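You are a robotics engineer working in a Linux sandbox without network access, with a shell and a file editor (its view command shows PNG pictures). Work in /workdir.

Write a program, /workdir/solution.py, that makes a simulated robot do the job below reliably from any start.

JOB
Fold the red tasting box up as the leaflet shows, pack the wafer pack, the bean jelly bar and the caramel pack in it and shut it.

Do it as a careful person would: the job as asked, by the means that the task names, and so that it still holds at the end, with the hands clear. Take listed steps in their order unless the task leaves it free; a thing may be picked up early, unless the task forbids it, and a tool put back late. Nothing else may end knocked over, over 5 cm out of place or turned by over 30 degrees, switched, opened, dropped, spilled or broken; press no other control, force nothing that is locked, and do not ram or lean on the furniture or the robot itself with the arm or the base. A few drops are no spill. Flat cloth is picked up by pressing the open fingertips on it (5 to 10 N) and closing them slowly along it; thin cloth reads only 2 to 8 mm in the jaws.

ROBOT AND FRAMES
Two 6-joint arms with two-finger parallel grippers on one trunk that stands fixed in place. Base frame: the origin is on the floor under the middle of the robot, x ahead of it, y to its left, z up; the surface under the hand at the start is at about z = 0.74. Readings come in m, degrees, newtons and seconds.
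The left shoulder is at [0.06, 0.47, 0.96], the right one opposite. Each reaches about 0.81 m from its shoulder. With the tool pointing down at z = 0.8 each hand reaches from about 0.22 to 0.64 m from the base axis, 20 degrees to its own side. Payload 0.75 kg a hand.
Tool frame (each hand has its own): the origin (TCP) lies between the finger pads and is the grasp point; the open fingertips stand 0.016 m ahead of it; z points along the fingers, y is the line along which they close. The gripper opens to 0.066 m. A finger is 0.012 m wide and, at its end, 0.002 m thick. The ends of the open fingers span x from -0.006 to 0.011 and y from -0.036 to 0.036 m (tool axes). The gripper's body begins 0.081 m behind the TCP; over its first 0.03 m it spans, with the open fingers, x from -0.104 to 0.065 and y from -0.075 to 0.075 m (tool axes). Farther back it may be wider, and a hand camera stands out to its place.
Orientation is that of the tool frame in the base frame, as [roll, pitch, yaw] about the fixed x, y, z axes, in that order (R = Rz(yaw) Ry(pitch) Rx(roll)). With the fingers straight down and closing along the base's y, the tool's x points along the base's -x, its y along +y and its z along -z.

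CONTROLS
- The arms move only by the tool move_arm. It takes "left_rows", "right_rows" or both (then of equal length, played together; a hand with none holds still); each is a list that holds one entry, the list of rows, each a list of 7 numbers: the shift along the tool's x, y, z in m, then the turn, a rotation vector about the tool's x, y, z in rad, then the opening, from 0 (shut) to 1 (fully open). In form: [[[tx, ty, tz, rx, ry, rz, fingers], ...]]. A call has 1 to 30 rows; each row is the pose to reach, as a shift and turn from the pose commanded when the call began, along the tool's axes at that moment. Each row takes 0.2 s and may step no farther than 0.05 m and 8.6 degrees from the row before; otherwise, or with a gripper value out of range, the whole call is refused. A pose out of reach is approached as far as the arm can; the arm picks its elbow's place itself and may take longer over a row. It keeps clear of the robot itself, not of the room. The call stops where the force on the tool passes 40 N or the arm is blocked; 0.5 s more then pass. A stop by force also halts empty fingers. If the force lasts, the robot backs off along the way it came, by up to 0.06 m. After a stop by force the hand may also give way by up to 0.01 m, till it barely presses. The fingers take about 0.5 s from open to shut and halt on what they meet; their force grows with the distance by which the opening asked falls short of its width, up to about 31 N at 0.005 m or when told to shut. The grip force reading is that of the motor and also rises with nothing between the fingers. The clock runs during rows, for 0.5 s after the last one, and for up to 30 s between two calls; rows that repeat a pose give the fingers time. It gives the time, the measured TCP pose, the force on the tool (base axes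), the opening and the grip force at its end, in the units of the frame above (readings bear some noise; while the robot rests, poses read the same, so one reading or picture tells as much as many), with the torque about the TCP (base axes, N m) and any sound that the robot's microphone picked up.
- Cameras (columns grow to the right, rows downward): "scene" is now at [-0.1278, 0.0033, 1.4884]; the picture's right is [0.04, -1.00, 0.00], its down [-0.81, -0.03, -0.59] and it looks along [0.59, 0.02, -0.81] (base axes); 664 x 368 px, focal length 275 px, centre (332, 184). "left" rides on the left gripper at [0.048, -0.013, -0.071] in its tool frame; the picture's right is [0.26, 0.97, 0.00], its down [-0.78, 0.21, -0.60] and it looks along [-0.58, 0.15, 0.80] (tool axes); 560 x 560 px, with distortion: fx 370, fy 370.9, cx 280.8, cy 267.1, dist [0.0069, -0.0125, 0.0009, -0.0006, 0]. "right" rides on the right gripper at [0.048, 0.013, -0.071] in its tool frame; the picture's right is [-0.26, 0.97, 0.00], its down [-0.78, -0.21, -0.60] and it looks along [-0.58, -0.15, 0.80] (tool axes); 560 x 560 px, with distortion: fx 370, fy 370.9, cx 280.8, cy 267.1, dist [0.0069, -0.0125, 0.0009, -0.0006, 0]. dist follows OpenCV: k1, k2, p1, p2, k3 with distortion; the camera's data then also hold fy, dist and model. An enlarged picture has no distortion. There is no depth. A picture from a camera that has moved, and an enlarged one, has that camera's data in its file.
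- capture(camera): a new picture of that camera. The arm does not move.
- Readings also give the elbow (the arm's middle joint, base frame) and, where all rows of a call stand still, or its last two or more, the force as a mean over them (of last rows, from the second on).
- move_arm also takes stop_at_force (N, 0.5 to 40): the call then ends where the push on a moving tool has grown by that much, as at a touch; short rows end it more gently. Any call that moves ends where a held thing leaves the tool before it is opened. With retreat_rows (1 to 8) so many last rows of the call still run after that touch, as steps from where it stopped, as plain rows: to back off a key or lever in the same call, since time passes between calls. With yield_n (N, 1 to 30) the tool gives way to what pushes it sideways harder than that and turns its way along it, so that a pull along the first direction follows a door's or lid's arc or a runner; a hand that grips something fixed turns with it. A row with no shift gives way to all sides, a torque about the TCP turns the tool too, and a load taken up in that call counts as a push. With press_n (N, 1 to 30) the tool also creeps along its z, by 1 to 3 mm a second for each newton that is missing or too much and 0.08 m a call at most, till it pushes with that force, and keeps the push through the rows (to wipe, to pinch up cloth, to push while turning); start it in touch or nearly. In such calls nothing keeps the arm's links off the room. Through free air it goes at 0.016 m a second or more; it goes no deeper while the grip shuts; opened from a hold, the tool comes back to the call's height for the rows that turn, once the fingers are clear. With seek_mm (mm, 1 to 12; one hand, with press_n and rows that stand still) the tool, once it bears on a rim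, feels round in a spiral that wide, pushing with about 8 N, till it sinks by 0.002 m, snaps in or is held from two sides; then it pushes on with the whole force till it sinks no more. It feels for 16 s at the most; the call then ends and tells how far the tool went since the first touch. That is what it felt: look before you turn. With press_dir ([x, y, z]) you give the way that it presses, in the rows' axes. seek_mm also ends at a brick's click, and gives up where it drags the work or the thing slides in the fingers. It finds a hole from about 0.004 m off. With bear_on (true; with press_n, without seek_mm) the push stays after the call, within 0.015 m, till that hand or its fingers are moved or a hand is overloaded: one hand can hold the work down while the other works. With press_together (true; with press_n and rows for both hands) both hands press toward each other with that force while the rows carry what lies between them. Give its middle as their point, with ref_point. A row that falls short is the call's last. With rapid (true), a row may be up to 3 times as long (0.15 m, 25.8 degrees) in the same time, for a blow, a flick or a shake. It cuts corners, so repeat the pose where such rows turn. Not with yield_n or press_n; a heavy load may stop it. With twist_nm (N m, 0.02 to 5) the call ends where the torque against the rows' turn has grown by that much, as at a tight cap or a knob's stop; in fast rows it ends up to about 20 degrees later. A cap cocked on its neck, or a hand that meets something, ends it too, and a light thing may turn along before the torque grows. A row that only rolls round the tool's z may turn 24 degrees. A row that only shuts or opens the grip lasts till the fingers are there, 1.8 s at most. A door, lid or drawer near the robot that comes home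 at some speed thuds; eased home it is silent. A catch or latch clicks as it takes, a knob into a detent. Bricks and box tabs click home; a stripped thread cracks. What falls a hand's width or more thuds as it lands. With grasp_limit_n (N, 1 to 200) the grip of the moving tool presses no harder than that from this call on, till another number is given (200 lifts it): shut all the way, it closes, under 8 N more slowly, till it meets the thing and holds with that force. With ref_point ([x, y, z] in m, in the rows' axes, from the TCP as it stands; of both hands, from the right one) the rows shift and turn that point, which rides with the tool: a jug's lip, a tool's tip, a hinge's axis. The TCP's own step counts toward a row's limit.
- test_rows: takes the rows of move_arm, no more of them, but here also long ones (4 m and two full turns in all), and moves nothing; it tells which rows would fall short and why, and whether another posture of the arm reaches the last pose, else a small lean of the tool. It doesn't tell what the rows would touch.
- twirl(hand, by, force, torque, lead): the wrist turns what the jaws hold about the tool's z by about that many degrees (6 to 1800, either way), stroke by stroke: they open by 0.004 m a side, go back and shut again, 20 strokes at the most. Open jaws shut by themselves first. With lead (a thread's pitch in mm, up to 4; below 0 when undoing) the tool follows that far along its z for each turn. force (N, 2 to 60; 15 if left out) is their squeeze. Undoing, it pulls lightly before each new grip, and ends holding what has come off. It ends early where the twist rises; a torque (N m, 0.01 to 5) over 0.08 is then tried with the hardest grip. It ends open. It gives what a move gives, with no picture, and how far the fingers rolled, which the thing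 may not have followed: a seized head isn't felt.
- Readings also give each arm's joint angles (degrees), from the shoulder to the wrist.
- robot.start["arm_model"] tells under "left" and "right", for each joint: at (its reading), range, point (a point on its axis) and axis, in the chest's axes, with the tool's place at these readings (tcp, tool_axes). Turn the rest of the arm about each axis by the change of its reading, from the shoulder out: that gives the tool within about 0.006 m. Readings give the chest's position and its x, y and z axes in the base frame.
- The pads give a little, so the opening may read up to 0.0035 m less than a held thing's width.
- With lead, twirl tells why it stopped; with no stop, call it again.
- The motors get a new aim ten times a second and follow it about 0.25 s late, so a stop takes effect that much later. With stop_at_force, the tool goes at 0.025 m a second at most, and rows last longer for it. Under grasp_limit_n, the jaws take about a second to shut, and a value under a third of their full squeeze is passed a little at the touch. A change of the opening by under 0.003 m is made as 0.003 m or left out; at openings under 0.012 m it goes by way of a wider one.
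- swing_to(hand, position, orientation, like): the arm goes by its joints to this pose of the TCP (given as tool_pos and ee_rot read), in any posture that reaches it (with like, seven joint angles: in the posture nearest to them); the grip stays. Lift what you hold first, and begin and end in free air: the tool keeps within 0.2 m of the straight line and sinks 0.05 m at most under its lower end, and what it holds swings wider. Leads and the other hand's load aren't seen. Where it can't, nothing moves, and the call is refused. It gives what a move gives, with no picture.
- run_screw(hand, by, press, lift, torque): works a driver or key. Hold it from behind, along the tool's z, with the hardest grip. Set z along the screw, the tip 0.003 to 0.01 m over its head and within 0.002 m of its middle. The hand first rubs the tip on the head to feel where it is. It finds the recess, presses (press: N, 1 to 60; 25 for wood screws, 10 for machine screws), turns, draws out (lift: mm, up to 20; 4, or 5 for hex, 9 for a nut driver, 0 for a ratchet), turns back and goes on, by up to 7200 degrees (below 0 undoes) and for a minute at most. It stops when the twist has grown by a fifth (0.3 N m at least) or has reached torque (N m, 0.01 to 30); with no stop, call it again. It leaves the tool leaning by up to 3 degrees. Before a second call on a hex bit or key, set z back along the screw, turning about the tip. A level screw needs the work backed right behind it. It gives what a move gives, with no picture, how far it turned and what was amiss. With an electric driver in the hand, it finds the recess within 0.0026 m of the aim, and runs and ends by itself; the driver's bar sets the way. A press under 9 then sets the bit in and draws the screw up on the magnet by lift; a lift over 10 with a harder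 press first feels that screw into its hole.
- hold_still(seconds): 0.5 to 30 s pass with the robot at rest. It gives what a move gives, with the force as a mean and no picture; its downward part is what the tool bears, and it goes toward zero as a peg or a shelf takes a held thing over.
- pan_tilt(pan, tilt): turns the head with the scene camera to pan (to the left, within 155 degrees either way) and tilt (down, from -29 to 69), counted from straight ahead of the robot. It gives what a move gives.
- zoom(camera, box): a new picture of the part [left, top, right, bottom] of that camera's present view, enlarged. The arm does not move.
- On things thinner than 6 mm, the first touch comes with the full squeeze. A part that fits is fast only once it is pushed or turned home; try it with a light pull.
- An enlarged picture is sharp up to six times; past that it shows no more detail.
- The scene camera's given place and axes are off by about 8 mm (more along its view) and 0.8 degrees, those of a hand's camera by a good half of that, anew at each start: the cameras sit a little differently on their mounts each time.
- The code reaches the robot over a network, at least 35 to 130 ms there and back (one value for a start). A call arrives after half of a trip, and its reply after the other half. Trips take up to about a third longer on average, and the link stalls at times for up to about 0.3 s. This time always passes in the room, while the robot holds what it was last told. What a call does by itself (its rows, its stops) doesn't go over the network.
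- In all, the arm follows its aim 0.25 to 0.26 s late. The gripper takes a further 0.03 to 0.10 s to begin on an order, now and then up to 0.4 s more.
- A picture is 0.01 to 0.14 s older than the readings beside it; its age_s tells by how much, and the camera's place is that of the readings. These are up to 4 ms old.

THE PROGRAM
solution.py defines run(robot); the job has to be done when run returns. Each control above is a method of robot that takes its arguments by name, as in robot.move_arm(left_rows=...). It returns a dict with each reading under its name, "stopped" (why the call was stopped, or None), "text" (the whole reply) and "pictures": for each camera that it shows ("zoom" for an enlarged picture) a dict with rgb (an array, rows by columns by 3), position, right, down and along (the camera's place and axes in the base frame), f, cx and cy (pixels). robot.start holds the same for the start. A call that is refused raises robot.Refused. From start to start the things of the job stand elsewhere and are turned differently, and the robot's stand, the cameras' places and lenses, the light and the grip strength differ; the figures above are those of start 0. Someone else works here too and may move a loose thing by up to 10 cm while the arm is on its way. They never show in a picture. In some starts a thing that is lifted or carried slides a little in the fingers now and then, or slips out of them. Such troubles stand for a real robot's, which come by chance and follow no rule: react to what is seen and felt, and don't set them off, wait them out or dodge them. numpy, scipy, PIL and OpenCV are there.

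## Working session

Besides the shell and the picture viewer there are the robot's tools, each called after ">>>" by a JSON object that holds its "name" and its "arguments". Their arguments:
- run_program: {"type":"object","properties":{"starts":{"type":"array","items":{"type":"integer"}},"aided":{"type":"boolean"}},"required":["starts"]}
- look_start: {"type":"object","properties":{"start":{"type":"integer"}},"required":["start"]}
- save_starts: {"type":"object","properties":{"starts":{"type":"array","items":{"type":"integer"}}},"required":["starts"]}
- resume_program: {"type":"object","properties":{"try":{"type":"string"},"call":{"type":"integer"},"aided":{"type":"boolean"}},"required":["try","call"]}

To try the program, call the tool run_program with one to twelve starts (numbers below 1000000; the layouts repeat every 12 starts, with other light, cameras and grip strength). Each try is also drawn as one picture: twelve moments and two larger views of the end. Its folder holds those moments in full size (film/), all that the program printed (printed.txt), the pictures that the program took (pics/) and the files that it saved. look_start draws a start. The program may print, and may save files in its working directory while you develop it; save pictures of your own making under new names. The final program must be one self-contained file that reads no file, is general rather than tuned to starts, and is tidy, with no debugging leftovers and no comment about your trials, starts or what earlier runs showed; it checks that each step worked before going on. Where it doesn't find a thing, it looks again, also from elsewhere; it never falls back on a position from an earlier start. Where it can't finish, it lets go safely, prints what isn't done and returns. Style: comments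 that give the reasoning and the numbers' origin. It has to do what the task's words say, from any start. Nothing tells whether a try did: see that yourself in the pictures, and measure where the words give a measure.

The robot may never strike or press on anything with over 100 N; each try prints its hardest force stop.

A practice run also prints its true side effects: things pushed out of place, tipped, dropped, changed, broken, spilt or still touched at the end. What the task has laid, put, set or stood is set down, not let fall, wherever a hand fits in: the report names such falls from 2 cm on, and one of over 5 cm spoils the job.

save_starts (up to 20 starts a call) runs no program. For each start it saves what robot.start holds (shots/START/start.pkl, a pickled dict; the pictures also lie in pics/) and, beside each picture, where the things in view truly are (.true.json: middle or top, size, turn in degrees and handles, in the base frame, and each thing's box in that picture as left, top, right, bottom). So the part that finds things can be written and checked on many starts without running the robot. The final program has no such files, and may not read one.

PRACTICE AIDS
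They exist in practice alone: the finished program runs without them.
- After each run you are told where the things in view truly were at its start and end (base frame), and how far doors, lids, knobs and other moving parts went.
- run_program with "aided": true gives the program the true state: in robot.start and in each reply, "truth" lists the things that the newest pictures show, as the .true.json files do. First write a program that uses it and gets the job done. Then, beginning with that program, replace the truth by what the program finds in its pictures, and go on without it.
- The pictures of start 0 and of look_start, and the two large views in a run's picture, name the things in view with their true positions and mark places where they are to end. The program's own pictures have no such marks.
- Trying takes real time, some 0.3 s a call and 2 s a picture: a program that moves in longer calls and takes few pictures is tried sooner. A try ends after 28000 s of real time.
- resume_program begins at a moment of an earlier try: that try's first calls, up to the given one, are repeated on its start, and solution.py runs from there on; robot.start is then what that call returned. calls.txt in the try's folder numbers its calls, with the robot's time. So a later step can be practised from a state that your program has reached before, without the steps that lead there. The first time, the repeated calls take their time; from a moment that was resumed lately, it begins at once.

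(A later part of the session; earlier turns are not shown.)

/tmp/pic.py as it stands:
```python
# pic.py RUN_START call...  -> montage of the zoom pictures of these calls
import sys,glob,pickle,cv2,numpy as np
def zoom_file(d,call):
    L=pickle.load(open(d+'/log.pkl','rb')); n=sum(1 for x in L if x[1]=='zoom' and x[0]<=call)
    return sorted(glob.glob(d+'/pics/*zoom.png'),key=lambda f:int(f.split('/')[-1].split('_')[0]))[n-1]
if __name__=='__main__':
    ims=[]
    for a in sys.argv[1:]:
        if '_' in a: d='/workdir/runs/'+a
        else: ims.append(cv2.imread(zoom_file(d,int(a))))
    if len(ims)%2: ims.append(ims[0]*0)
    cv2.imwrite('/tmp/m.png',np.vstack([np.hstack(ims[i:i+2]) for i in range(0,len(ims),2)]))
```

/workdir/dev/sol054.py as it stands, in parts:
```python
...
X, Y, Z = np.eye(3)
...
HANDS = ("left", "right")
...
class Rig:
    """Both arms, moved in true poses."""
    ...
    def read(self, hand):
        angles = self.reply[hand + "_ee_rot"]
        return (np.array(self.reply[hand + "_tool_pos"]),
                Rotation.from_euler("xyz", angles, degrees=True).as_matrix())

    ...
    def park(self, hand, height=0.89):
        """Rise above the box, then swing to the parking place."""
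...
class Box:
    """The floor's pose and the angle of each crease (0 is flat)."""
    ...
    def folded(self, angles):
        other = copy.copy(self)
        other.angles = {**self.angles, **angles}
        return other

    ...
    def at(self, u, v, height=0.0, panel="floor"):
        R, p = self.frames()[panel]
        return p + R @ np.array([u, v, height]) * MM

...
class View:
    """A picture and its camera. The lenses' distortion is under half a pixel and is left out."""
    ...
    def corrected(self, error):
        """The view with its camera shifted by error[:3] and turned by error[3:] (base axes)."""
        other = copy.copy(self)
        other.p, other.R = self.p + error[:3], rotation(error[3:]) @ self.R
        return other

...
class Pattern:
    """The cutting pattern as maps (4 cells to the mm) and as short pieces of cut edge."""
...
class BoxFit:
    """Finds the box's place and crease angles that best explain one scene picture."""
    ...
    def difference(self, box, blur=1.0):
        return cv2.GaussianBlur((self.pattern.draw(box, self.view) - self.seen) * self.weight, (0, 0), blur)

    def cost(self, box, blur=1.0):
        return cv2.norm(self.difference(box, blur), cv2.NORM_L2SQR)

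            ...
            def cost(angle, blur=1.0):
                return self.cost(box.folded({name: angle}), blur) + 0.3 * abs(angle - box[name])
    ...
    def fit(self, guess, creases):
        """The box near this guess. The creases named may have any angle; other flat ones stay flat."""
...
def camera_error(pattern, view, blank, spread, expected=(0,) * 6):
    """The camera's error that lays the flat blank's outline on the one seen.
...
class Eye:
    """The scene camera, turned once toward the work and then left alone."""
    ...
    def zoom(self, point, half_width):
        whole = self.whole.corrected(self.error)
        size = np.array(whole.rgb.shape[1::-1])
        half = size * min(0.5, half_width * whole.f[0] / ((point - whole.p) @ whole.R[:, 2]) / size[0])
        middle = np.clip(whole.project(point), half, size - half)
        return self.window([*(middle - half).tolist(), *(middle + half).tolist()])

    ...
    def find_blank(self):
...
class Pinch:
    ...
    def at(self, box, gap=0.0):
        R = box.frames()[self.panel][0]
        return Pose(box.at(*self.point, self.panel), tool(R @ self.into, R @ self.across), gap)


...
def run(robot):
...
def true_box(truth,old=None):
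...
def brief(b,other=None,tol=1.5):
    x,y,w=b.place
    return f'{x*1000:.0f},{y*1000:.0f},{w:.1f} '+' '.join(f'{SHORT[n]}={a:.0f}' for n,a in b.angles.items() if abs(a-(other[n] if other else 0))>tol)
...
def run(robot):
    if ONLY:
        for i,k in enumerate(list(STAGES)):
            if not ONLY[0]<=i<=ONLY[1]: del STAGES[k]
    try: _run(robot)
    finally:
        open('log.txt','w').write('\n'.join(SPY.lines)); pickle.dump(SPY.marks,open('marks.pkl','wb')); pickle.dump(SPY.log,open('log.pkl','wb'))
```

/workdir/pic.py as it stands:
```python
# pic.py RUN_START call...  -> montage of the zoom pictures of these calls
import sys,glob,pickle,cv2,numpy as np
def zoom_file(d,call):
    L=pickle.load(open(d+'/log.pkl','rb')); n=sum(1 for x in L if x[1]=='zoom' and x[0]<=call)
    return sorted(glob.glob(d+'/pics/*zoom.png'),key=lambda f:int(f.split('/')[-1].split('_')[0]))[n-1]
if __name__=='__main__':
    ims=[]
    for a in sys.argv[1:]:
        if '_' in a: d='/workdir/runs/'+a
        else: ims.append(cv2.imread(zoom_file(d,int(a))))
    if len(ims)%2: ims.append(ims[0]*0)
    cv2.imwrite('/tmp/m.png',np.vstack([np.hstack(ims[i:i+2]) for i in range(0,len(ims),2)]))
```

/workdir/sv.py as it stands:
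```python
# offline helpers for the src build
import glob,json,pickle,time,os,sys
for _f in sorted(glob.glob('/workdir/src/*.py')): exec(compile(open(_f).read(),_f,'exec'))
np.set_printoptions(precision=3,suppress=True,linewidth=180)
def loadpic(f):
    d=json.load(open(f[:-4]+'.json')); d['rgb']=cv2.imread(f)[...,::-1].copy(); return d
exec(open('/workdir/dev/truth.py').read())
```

View /tmp/m.png

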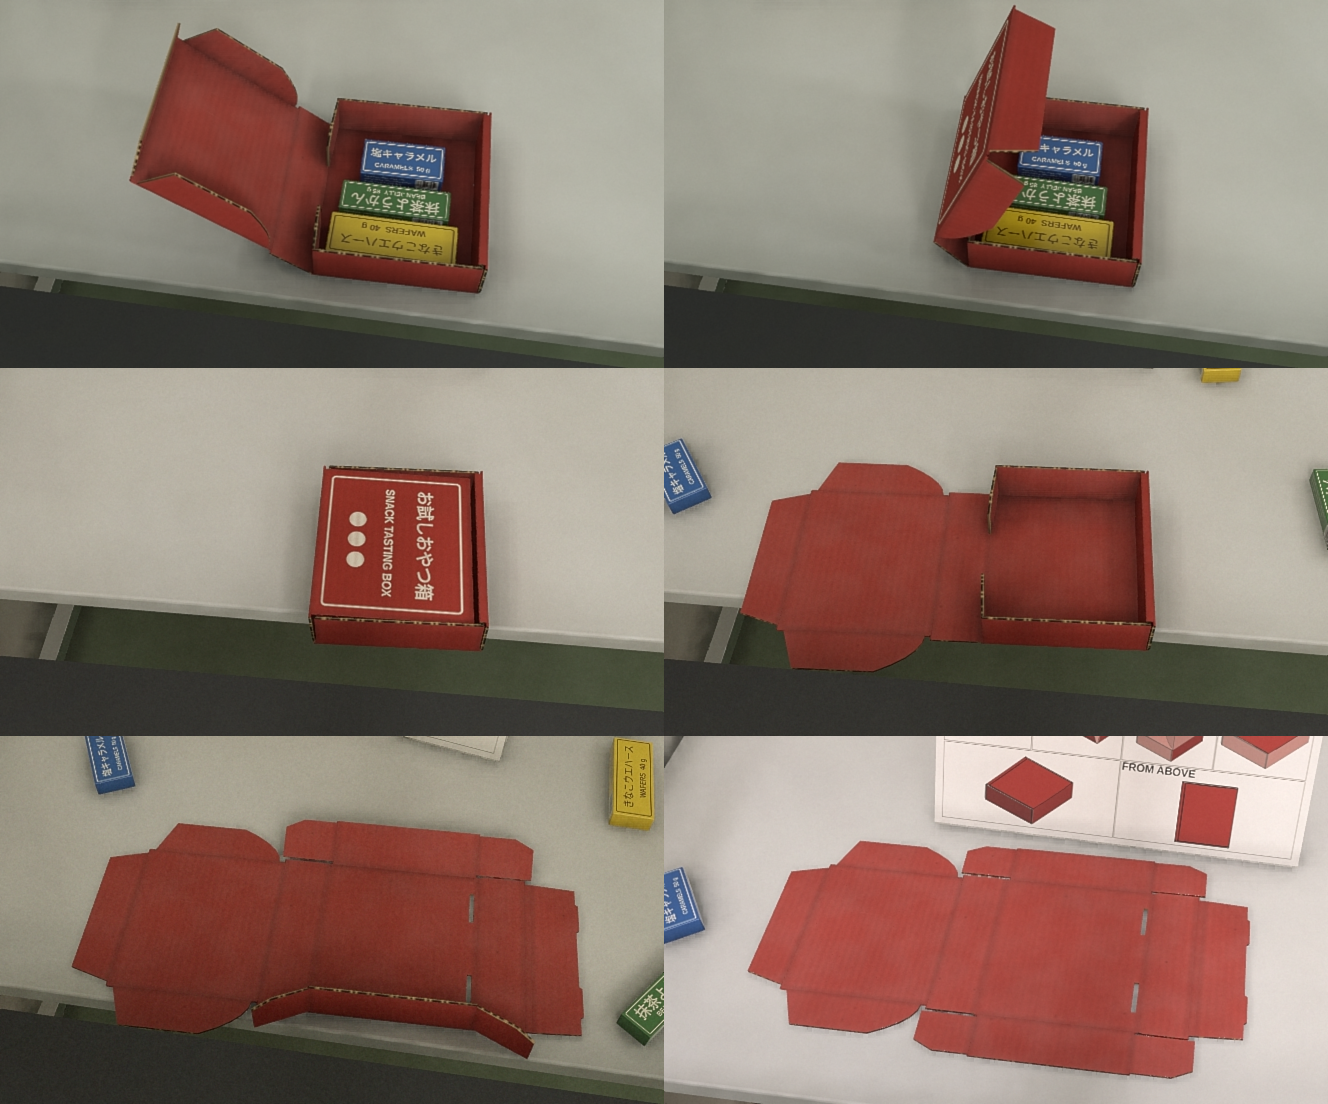

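```bash
cd /workdir && f(){ sed -n "/^## $2/,/^## $3/p" runs/054_start$1/log.txt | cut -c1-150 | grep 'braced\|wait\|##' | sed 's/send<braced//'; }; f 5 113 255; f 5 344 359; f 7 151 181
```

```text
## 113 shift>425,24,-1.1 
119  L e-1,1,-3 w40.6 g1.7 F24 R e2,-1,1 w47.7 g8.3 F18 | 421,18,-1.4 
120  L e-1,2,-3 w40.7 g2.3 F25 R e2,0,2 w47.5 g8.1 F27 | 421,18,-1.4 N=9
121  L e-1,2,-3 w40.8 g2.2 F24 R e1,-1,-2 w47.4 g7.2 F27 | 421,18,-1.4 N=15
122  L e-2,2,-3 w40.9 g2.9 F23 R e1,-1,-3 w47.4 g7.1 F26 | 421,18,-1.3 N=18
123  L e-2,2,-3 w41.0 g3.5 F25 R e1,-1,-3 w47.5 g7.3 F27 | 422,18,-1.2 N=22
124 wait<prise | 422,18,-1.3 
125  L e-1,1,-2 w40.7 g2.5 F21 R e1,0,-1 w45.2 g0.0 F14 | 422,18,-1.2 N=6
## 131 fold_side>427,23,-0.8 N=5
137  L e0,2,-3 w40.1 g0.5 F26 R e2,-2,2 w47.5 g7.3 F25 | 423,17,-1.1 N=7
138  L e3,4,-2 w39.8 g0.1 F22 R e-17,3,-8 w35.9 g3.9 F12 | 427,19,-1.9 N=39
139 wait<sweep | 427,19,-2.0 N=44
140  L e3,4,-2 w39.8 g0.2 F20 R e2,0,-2 w50.0 g0.0 F6 | 427,20,-2.0 N=20
## 146 fold_side>431,25,-1.5 N=20
152  L e0,1,-3 w40.0 g0.1 F25 R e6,1,3 w45.8 g3.2 F18 | 427,19,-2.0 N=29
153  L e0,1,-3 w40.0 g0.0 F24 R e0,0,-5 w35.3 g1.1 F9 | 427,19,-2.0 N=67
154 wait<sweep | 427,19,-2.0 N=69
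155  L e0,0,-3 w40.0 g0.0 F22 R e3,0,-1 w49.1 g0.1 F7 | 427,19,-2.0 N=36
## 161 fold_side>431,25,-1.5 N=36
167  L e-1,1,-3 w40.0 g0.1 F23 R e8,0,1 w45.5 g1.1 F11 | 427,19,-1.9 N=47
168  L e-1,1,-3 w40.1 g0.0 F21 R e-6,3,1 w15.8 g9.9 F19 | 427,19,-2.0 N=142 nb=-16 nf=-16
169 wait<sweep | 428,19,-2.0 N=147 nb=-28 nf=-28
170  L e-1,1,-2 w40.1 g0.4 F21 R e2,0,-3 w35.6 g0.1 F6 | 428,19,-2.0 N=88 nb=-14 nf=-14
## 176 fold_side>432,25,-1.5 N=87 nb=-14 nf=-14
## 187 shift>365,15,0.1 
193  L e-2,1,-1 w46.9 g7.8 F26 R e1,0,0 w39.2 g2.1 F25 | 361,9,-0.3 
194  L e-4,5,-6 w46.9 g7.5 F29 R e0,1,0 w39.0 g1.5 F22 | 359,11,0.8 F=1
195  L e-4,5,-8 w46.7 g7.5 F27 R e1,1,0 w39.3 g2.1 F25 | 359,11,0.9 
196  L e-5,5,-5 w46.9 g7.4 F28 R e1,1,0 w39.5 g2.0 F25 | 359,11,0.9 F=4
197  L e-5,5,-7 w46.9 g7.5 F28 R e1,1,0 w39.5 g3.6 F25 | 359,11,1.0 F=5
198  L e-5,5,-5 w46.7 g6.8 F27 R e1,1,0 w39.6 g3.1 F25 | 359,11,0.9 F=7
199  L e-4,5,-6 w46.9 g8.1 F28 R e1,1,0 w39.5 g3.6 F23 | 359,11,0.9 F=9
200  L e-4,5,-5 w47.0 g7.9 F27 R e1,1,0 w39.5 g2.9 F24 | 359,11,1.0 F=12
201  L e-4,5,-7 w47.0 g7.9 F28 R e2,1,0 w40.0 g4.6 F23 | 359,11,1.0 F=12
202  L e-63,-39,-11 w44.5 g0.0 F12 R e9,-1,0 w39.7 g3.6 F22 | 365,9,0.9 F=0
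203 wait<prise | 366,9,1.0 
204  L e0,-2,3 w44.5 g0.1 F16 R e9,-3,0 w38.3 g0.1 F25 | 366,9,1.0 
## 210 fold_side>367,14,1.2 
216  L e-2,2,0 w47.1 g8.4 F29 R e1,0,0 w41.9 g1.8 F21 | 363,9,0.8 
217  L e-3,4,-5 w47.0 g7.7 F29 R e1,0,0 w39.7 g3.3 F23 | 362,9,1.5 F=2
218  L e-4,5,-5 w47.0 g8.1 F29 R e1,0,0 w39.7 g2.6 F24 | 362,10,1.9 F=5
219  L e-4,6,-6 w46.9 g7.7 F28 R e1,0,0 w39.8 g3.1 F23 | 361,10,2.0 F=6
220  L e-4,5,-6 w46.7 g7.0 F27 R e1,0,0 w39.8 g3.2 F23 | 361,10,2.0 F=7
221  L e-4,5,-6 w46.7 g7.6 F27 R e1,0,0 w39.8 g2.4 F23 | 361,10,2.0 F=9
222  L e-4,5,-6 w46.9 g7.7 F27 R e1,0,0 w39.8 g3.4 F22 | 361,10,2.0 F=11
223  L e-63,-38,-13 w44.5 g0.1 F16 R e9,-3,0 w39.8 g2.9 F19 | 367,8,2.1 F=0
224 wait<prise | 368,8,2.2 
225  L e0,-2,6 w44.5 g0.1 F9 R e9,-4,0 w38.5 g0.2 F25 | 368,8,2.2 
## 231 fold_side>370,13,2.6 
237  L e-2,2,0 w46.7 g6.2 F27 R e1,1,-1 w39.7 g3.0 F20 | 366,8,2.1 
238  L e-4,4,-7 w47.0 g7.7 F29 R e2,1,0 w39.8 g3.7 F20 | 364,9,3.0 
239  L e-5,4,-7 w47.0 g8.0 F28 R e2,1,0 w40.1 g5.0 F21 | 363,8,3.2 
240  L e-6,3,-5 w47.0 g7.7 F29 R e3,0,0 w40.1 g4.2 F22 | 362,8,2.9 F=3
241  L e-6,3,-7 w47.0 g7.7 F28 R e3,0,0 w40.1 g4.1 F22 | 362,8,3.0 
242  L e-6,2,-6 w46.9 g7.3 F27 R e4,0,0 w40.1 g3.8 F22 | 361,7,2.8 F=4
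243  L e-7,2,-6 w47.0 g8.1 F29 R e5,0,0 w40.1 g3.7 F21 | 361,7,2.8 F=6
244  L e-7,2,-6 w47.0 g8.1 F28 R e6,0,0 w40.1 g4.2 F21 | 360,6,2.7 F=8
245  L e-8,1,-6 w47.0 g8.5 F28 R e6,0,0 w40.3 g4.9 F21 | 360,6,2.7 F=9
246  L e-9,0,-5 w46.7 g7.6 F27 R e9,-1,0 w40.1 g4.4 F20 | 358,5,2.4 F=11
247  L e-11,-2,-7 w46.7 g7.4 F28 R e11,-2,0 w40.1 g4.3 F19 | 355,4,2.3 
248 wait<prise | 353,3,2.3 
249  L e2,-2,7 w44.5 g0.1 F14 R e11,-4,0 w38.7 g0.0 F22 | 353,3,2.2 F=0
## 255 fold_side>356,8,2.5 
## 344 fold_side>361,13,0.8 F=6
350  L e-3,1,0 w47.2 g8.1 F31 R e0,0,0 w39.2 g1.2 F24 | 357,8,0.5 
351  L e9,6,-1 w34.9 g2.4 F20 R e-2,1,0 w39.2 g1.0 F25 | 354,11,2.2 F=51
352 wait<sweep | 354,11,2.2 F=52
353  L e-1,-3,1 w49.3 g0.1 F16 R e-2,1,0 w39.2 g1.4 F23 | 354,11,2.2 F=20
## 359 fold_side>358,16,2.6 F=22
## 151 shift>431,20,1.3 
157  L e0,-2,-2 w40.0 g0.6 F26 R e1,-2,1 w47.4 g7.5 F20 | 426,19,1.1 N=7
158  L e2,2,-2 w39.6 g0.0 F19 R e-15,3,-4 w35.9 g3.5 F8 | 428,22,0.5 N=46
159 wait<sweep | 429,22,0.4 N=51
160  L e2,2,-2 w39.6 g0.1 F17 R e-2,1,-2 w50.0 g0.0 F6 | 429,22,0.4 N=25
## 166 fold_side>433,24,0.8 N=25
172  L e-1,1,-2 w40.0 g0.8 F18 R e3,0,3 w45.5 g3.1 F15 | 429,22,0.5 N=32
173  L e0,1,-2 w40.0 g0.8 F21 R e-4,2,3 w15.5 g3.7 F25 | 429,22,0.5 N=142 nb=-14 nf=-14
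174 wait<sweep | 429,22,0.5 N=151 nb=-46 nf=-46
175  L e0,1,-2 w39.6 g0.5 F26 R e1,-1,-3 w33.7 g0.0 F7 | 429,22,0.6 N=90 nb=-24 nf=-24
## 181 fold_side>435,23,0.8 N=89 nb=-24 nf=-23
```

```bash
cd /workdir && cat > rp.py <<'E'
# replay helpers: view of a look, truth box in the program's frame
exec(open('/workdir/sv.py').read())
from pic import zoom_file
def look(run,call,mark=None):
    d='/workdir/runs/'+run; M=pickle.load(open(d+'/marks.pkl','rb')); m=M[mark or call]
    v=View(loadpic(zoom_file(d,call))).corrected(np.array(m['eye'])); tb=None
    for n,c,g,r in pickle.load(open(d+'/log.pkl','rb')):
        if n>call: break
        if r.get('truth'): tb=true_box(r['truth'],tb)
    return v,Box(*m['place'],m['angles']),tb
def resid(fit,box):
    d=fit.difference(box,0.7); im=np.dstack([1-np.clip(d,0,1),1-np.abs(d),1-np.clip(-d,0,1)])  # red: drawn but not seen
    return (np.clip(im,0,1)*255*(0.8+0.2*fit.weight[...,None])).astype(np.uint8)
PAT=Pattern()
E
python3 - <<'E'
exec(open('/workdir/rp.py').read())
v,b,t=look('054_start1',227); fit=BoxFit(PAT,v); print(brief(b),'|',brief(t))
print([(a,round(fit.cost(b.folded({'far side':a})))) for a in range(10,62,4)])
cv2.imwrite('/tmp/m.png',np.hstack([resid(fit,b),resid(fit,b.folded({'far side':18}))]))
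E
```

```text
361,19,2.5 N=89 F=47 nb=-24 nf=-26 | 357,15,1.9 N=90 F=29 nb=-25 nf=-25
[(10, 1020), (14, 649), (18, 416), (22, 240), (26, 160), (30, 149), (34, 156), (38, 162), (42, 139), (46, 133), (50, 139), (54, 176), (58, 296)]
```

View /tmp/m.png

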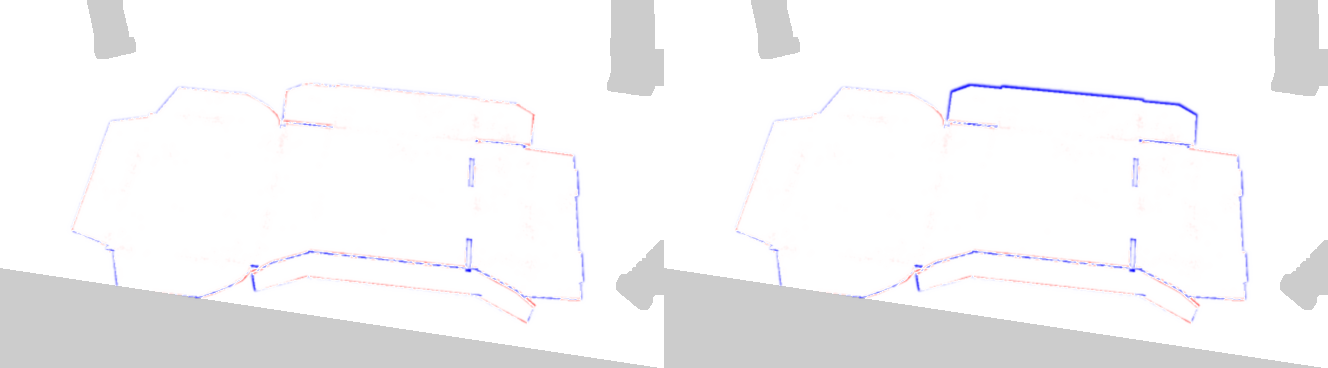

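```bash
cd /workdir && sed -n "/^## 491/,\$p" runs/054_start0/log.txt | cut -c1-330 | grep -v 'cpu\|window'; for s in 5 7; do awk '/== raise_back/{f=1} /^## /{f=0} f' runs/054_start$s/log.txt | grep 'bend\|grip\|release'| cut -c1-130; done
```

```text
## 491 overbend_w>369,14,1.0 fw=90 ERR nf-4 ff-5
== raise_back ()
492 swing<enter R e-2,1,1 w49.7 g0.1 F15 | 373,13,1.5 
493 swing<enter L e-1,1,-1 w31.0 g0.2 F5 | 373,13,1.5 
494 send<enter L e-1,0,0 w40.0 g0.1 F7 R e0,1,1 w19.8 g0.0 F3 | 373,13,1.5 
496 send<press R e0,0,2 w19.8 g0.0 F19 | 373,13,1.5 
497 send<grip L e1,0,-1 w40.0 g0.1 F7 | 373,13,1.5 
498 send<grip L e1,-1,-1 w2.0 g31.0 F8 | 373,13,1.6 nw=93
499 send<bend L e-2,3,3 w2.0 g31.2 F19 | 374,-21,4.3 nb=89 lid=2 nw=89 left hand out of reach, approached as far as the arm can: row 16 (row 16: the arm would meet the other arm; short by 0.003 m and 1.0 degrees)
500 send<release L e0,21,-25 w19.8 g0.2 F20 | 372,12,2.2 nb=87 fb=87 bk=22 left hand out of reach, approached as far as the arm can: row 3 (row 3: the arm would meet the other arm; short by 0.015 m and 1.0 degrees)
501 send<release L e-1,25,-31 w19.8 g0.1 F19 | 372,12,2.2  left hand out of reach, approached as far as the arm can: row 1 (row 1: the arm would meet the other arm; short by 0.004 m and 1.0 degrees)
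502 send<release L e-1,15,-20 w27.9 g0.0 F21 | 372,12,2.2  left hand out of reach, approached as far as the arm can: row 4 (row 4: the arm would meet the other arm; short by 0.031 m and 6.0 degrees)
503 send<release R e-1,0,-38 w19.8 g0.0 F18 | 372,12,2.2  right hand out of reach, approached as far as the arm can: row 1 (row 1: the arm would meet the other arm; short by 0.039 m and 4.0 degrees)
504 send<release R e0,0,-40 w19.8 g0.1 F17 | 372,12,2.2  right hand out of reach, approached as far as the arm can: row 1 (row 1: the arm would meet the other arm; short by 0.013 m and 1.0 degrees)
505 send<release R e0,0,-40 w19.8 g0.1 F16 | 372,12,2.2  right hand out of reach, approached as far as the arm can: row 1 (row 1: the arm would meet the other arm; short by 0.007 m and 1.0 degrees)
506 send<park L e0,4,-17 w27.9 g0.0 F18 | 372,12,2.2 
507 swing<park L e0,0,1 w27.9 g0.1 F7 | 372,12,2.3 
508 send<park R e0,1,-23 w19.8 g0.1 F4 | 368,8,1.3 bk=23
509 swing<park R e0,0,2 w19.8 g0.1 F6 | 368,8,1.3 lid=-2
## 510 raise_back>364,9,0.9 bk=22 nw=90 ERR nf-4 ff-4
== raise_back ()
511 swing<enter R e-1,0,1 w19.8 g0.0 F19 | 368,8,1.3 
512 swing<enter L e0,0,-2 w27.9 g0.1 F5 | 368,8,1.3 
513 send<enter L e0,1,-1 w39.6 g0.1 F5 R e1,0,2 w19.8 g0.2 F3 | 368,8,1.3 
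515 send<press R e0,0,2 w19.8 g0.1 F19 | 368,8,1.3 
516 send<grip L e0,0,0 w39.6 g0.1 F6 | 368,8,1.3 
517 send<grip L e0,-1,0 w2.0 g30.9 F8 | 368,8,1.2 
518 send<bend L e-1,6,2 w2.0 g31.1 F19 | 370,-22,3.2 nb=89 lid=1 left hand out of reach, approached as far as the arm can: row 12 (row 12: the arm would meet the other arm; short by 0.004 m and 2.0 degrees)
519 send<release L e0,21,-25 w19.6 g0.1 F19 | 368,8,1.5 nb=87 bk=25 left hand out of reach, approached as far as the arm can: row 3 (row 3: the arm would meet the other arm; short by 0.016 m and 1.0 degrees)
520 send<release L e0,15,-19 w27.5 g0.1 F21 | 368,8,1.5  left hand out of reach, approached as far as the arm can: row 4 (row 4: the arm would meet the other arm; short by 0.03 m and 6.0 degrees)
521 send<release L e0,25,-32 w27.5 g0.0 F3 | 368,8,1.5  left hand out of reach, approached as far as the arm can: row 1 (row 1: the arm would meet the other arm; short by 0.013 m and 3.0 degrees)
522 send<release R e0,0,-39 w19.8 g0.0 F19 | 368,8,1.5  right hand out of reach, approached as far as the arm can: row 1 (row 1: the arm would meet the other arm; short by 0.042 m and 5.0 degrees)
523 send<release R e0,0,-40 w19.8 g0.1 F19 | 368,8,1.5  right hand out of reach, approached as far as the arm can: row 1 (row 1: the arm would meet the other arm; short by 0.014 m and 1.0 degrees)
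524 send<release R e0,0,-40 w19.8 g0.0 F19 | 368,8,1.5  right hand out of reach, approached as far as the arm can: row 1 (row 1: the arm would meet the other arm; short by 0.007 m and 1.0 degrees)
525 send<park L e13,-26,-112 w27.5 g0.1 F9 | 368,8,1.5  left hand out of reach, approached as far as the arm can: row 1 (row 1: the arm would meet the other arm; short by 0.025 m and 1.0 degrees)
582 send<grip L e-1,2,0 w40.5 g0.0 F7 | 368,10,-0.0 
583 send<grip L e-1,1,0 w1.8 g33.0 F8 | 368,10,-0.0 nw=90
584 send<bend L e-2,1,4 w1.8 g33.3 F18 | 369,-24,2.6 nb=89 lid=6
585 wait<bend | 369,-24,2.7 
586 send<bend L e-2,-1,3 w1.8 g32.4 F8 | 369,-3,1.8 nb=87 fb=86 lid=2
587 send<release L e-3,-1,1 w34.8 g0.0 F6 | 369,2,1.4 lid=0
499 send<grip L e0,-1,1 w39.6 g0.0 F7 | 362,19,3.2 
500 send<grip L e2,-2,1 w1.9 g33.0 F9 | 362,18,3.4 nw=91
501 send<bend L e-2,-1,1 w1.9 g32.8 F27 | 365,-15,5.7 nb=90 lid=1
502 wait<bend | 365,-16,5.8 
503 send<bend L e1,-4,3 w1.9 g33.1 F14 | 364,6,4.4 nb=87 fb=87 lid=-3
504 send<release L e1,-1,6 w34.8 g0.2 F5 | 363,11,4.0 lid=-2
```

```bash
cd /workdir && sed -n "/^## 664/,/^## 677/p;/^## 775/,\$p" runs/054_start5/log.txt | cut -c1-210 | grep -v 'cpu\|window\|swing'; ls runs/054_start5/film
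```

```text
## 664 shut>377,23,0.2 bk=54 lid=56 fl=92 ERR nf-6 ff-5 rim-5 in+5 bk-4 fl+9 +1.3,-11.8,-0.1
== shut ()
667 send<enter L e0,1,-1 w49.6 g0.0 F4 R e-3,-1,2 w4.0 g0.0 F3 | 372,18,0.0 
669 send<press R e-3,0,1 w2.6 g0.1 F23 | 373,19,0.1 nf=91 ff=91 fr=91 | wa317,25,13,89 be364,26,13,89 ca415,22,12,-90
670 send<shut L e17,17,57 w49.8 g0.7 F2 | 387,9,-2.1 bk=61 lid=62 nw=88 | wa331,16,13,87 be378,16,13,87 ca430,11,12,-92 stopped: stopped in row 10 (left hand): the force on the tool passed its limit at 40 N (th
671 send<release L e0,-2,9 w57.8 g0.1 F10 | 387,15,-2.0 lid=57 | wa331,16,13,87 be378,17,13,87 ca429,11,12,-92
672 send<release R e15,0,24 w19.9 g0.1 F11 | 387,15,-2.0 ff=90 fr=89
673 send<park L e-2,-1,8 w57.8 g0.0 F6 | 387,15,-2.0 
675 send<park R e10,-7,23 w19.9 g0.0 F7 | 387,15,-2.0 
## 677 shut>392,16,-1.6 nw=80 ERR nb+4 nf-6 ff-6 rim-4 in+5 bk-4 lid-5 nw-9 fl+13 +0.7,-15.8,+0.2
## 775 shift>369,-1,0.4  ERR N+30 nf-10 ff-6 rim-10 in-42 bk+5 lid-5 nw-4 fl+31
== shut ()
778 send<enter L e-1,1,-1 w49.9 g0.0 F5 R e-3,0,0 w4.0 g0.1 F3 | 366,-8,-0.0 
780 send<press R e-2,0,0 w2.2 g0.1 F20 | 366,-8,0.0 nf=90 fr=90 | wa308,-5,13,87 be356,2,13,88 ca410,-3,12,-91
781 send<shut L e22,23,72 w49.8 g0.0 F8 | 385,-36,-2.3 rim=93 in=86 lid=73 | wa328,-18,13,85 be377,-13,13,85 ca430,-20,12,-93 stopped: stopped in row 16 (left hand): the force on the tool passed its limit at 40
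782 send<release L e-1,0,10 w57.8 g0.1 F11 | 386,-23,-2.3 lid=53 | wa328,-18,13,85 be376,-13,13,86 ca430,-20,12,-93
783 send<release R e17,-3,19 w20.0 g0.6 F12 | 389,-48,-2.4 fr=89 rim=92 in=87 lid=51 | wa331,-52,35,85t16 be380,-48,33,85t16 ca433,-55,35,-93t16
784 send<park L e-2,0,11 w57.8 g0.1 F10 | 388,-53,-2.5 rim=91 in=88 bk=19 | wa330,-53,35,85t16 be379,-49,33,85t16 ca432,-56,34,-93t16
786 send<park R e13,-11,17 w20.1 g0.8 F8 | 361,-148,-3.0 nb=61 fb=62 fr=81 rim=48 in=82 bk=7 lid=49 | wa306,-140,142,89t75 be352,-126,91,85t65 ca398,-138,110,-124t67
## 790 shut>390,-297,12.4 N=128 F=7 nb=9 fb=70 nf=-22 ff=40 fr=59 rim=20 in=-8 bk=60 lid=-28 nw=32 fw=98 fl=44 ERR N+47 F-70 nb-52 fb+8 nf-109 ff-47 fr+16 rim-32 in-60 bk+53 lid-77 nw-55 fw+12 fl-39 +15.5,-1.1,
00_0s.png
01_45s.png
02_89s.png
03_135s.png
04_213s.png
05_357s.png
06_548s.png
07_729s.png
08_908s.png
09_1062s.png
10_1311s.png
11_1551s.png
```

```bash
cd /workdir && cat >> rp.py <<'E'
class Replay:
    "plays a run's logged replies back, whatever is asked"
    class Refused(Exception): pass
    def __init__(s,run):
        s.d='/workdir/runs/'+run; s.L=pickle.load(open(s.d+'/log.pkl','rb')); s.i=0
        s.start=pickle.load(open(f"/workdir/shots/{int(run.split('start')[1])%12}/start.pkl",'rb'))
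        s.F=sorted(glob.glob(s.d+'/pics/*.png'),key=lambda f:int(f.split('/')[-1].split('_')[0]))
        s.Z=[f for f in s.F if 'zoom' in f]
    def __getattr__(s,name):
        def f(**k):
            n,c,g,r=s.L[s.i]; s.i+=1; assert c==name,(n,c,name); r=dict(r)
            if name=='zoom': r['pictures']={'zoom':loadpic(s.Z.pop(0))}
            if name=='capture':
                f=[x for x in s.F if x.endswith(k['camera']+'.png') and not x.split('/')[-1].startswith('000')][0]; s.F.remove(f); r['pictures']={k['camera']:loadpic(f)}
            return r
        return f
E
ls runs/054_start2/pics/*.png | head -30 | xargs -n1 basename | tr '\n' ' '; python3 - <<'E'
exec(open('/workdir/rp.py').read())
R=Replay('054_start2'); rig=Rig(R)
for h in HANDS: rig.park(h)
eye=Eye(rig); b=eye.find_blank(); print(b.place)
v=eye.zoom(b.at(0,70),0.34); e,_,m=camera_error(PAT,v,b,(0.010,np.radians(0.8))); print(e,m)
fit=BoxFit(PAT,v.corrected(e)); cv2.imwrite('/tmp/m.png',np.hstack([v.rgb[...,::-1].astype(np.uint8),resid(fit,b)]))
E
```

```text
000_left.png 000_right.png 000_scene.png 004_scene.png 005_zoom.png 006_zoom.png 007_zoom.png 010_left.png 014_left.png 017_left.png 021_left.png 024_left.png 028_left.png 031_left.png 035_left.png 038_left.png 042_left.png 045_left.png 049_left.png 052_left.png 056_left.png 059_left.png 062_zoom.png 066_left.png 069_left.png 073_left.png 076_left.png 080_left.png 083_left.png 087_left.png [0.46  0.101 0.385]
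[ 0.169 -0.069  0.076  0.069  0.213  0.029] 4.684768134447119
```

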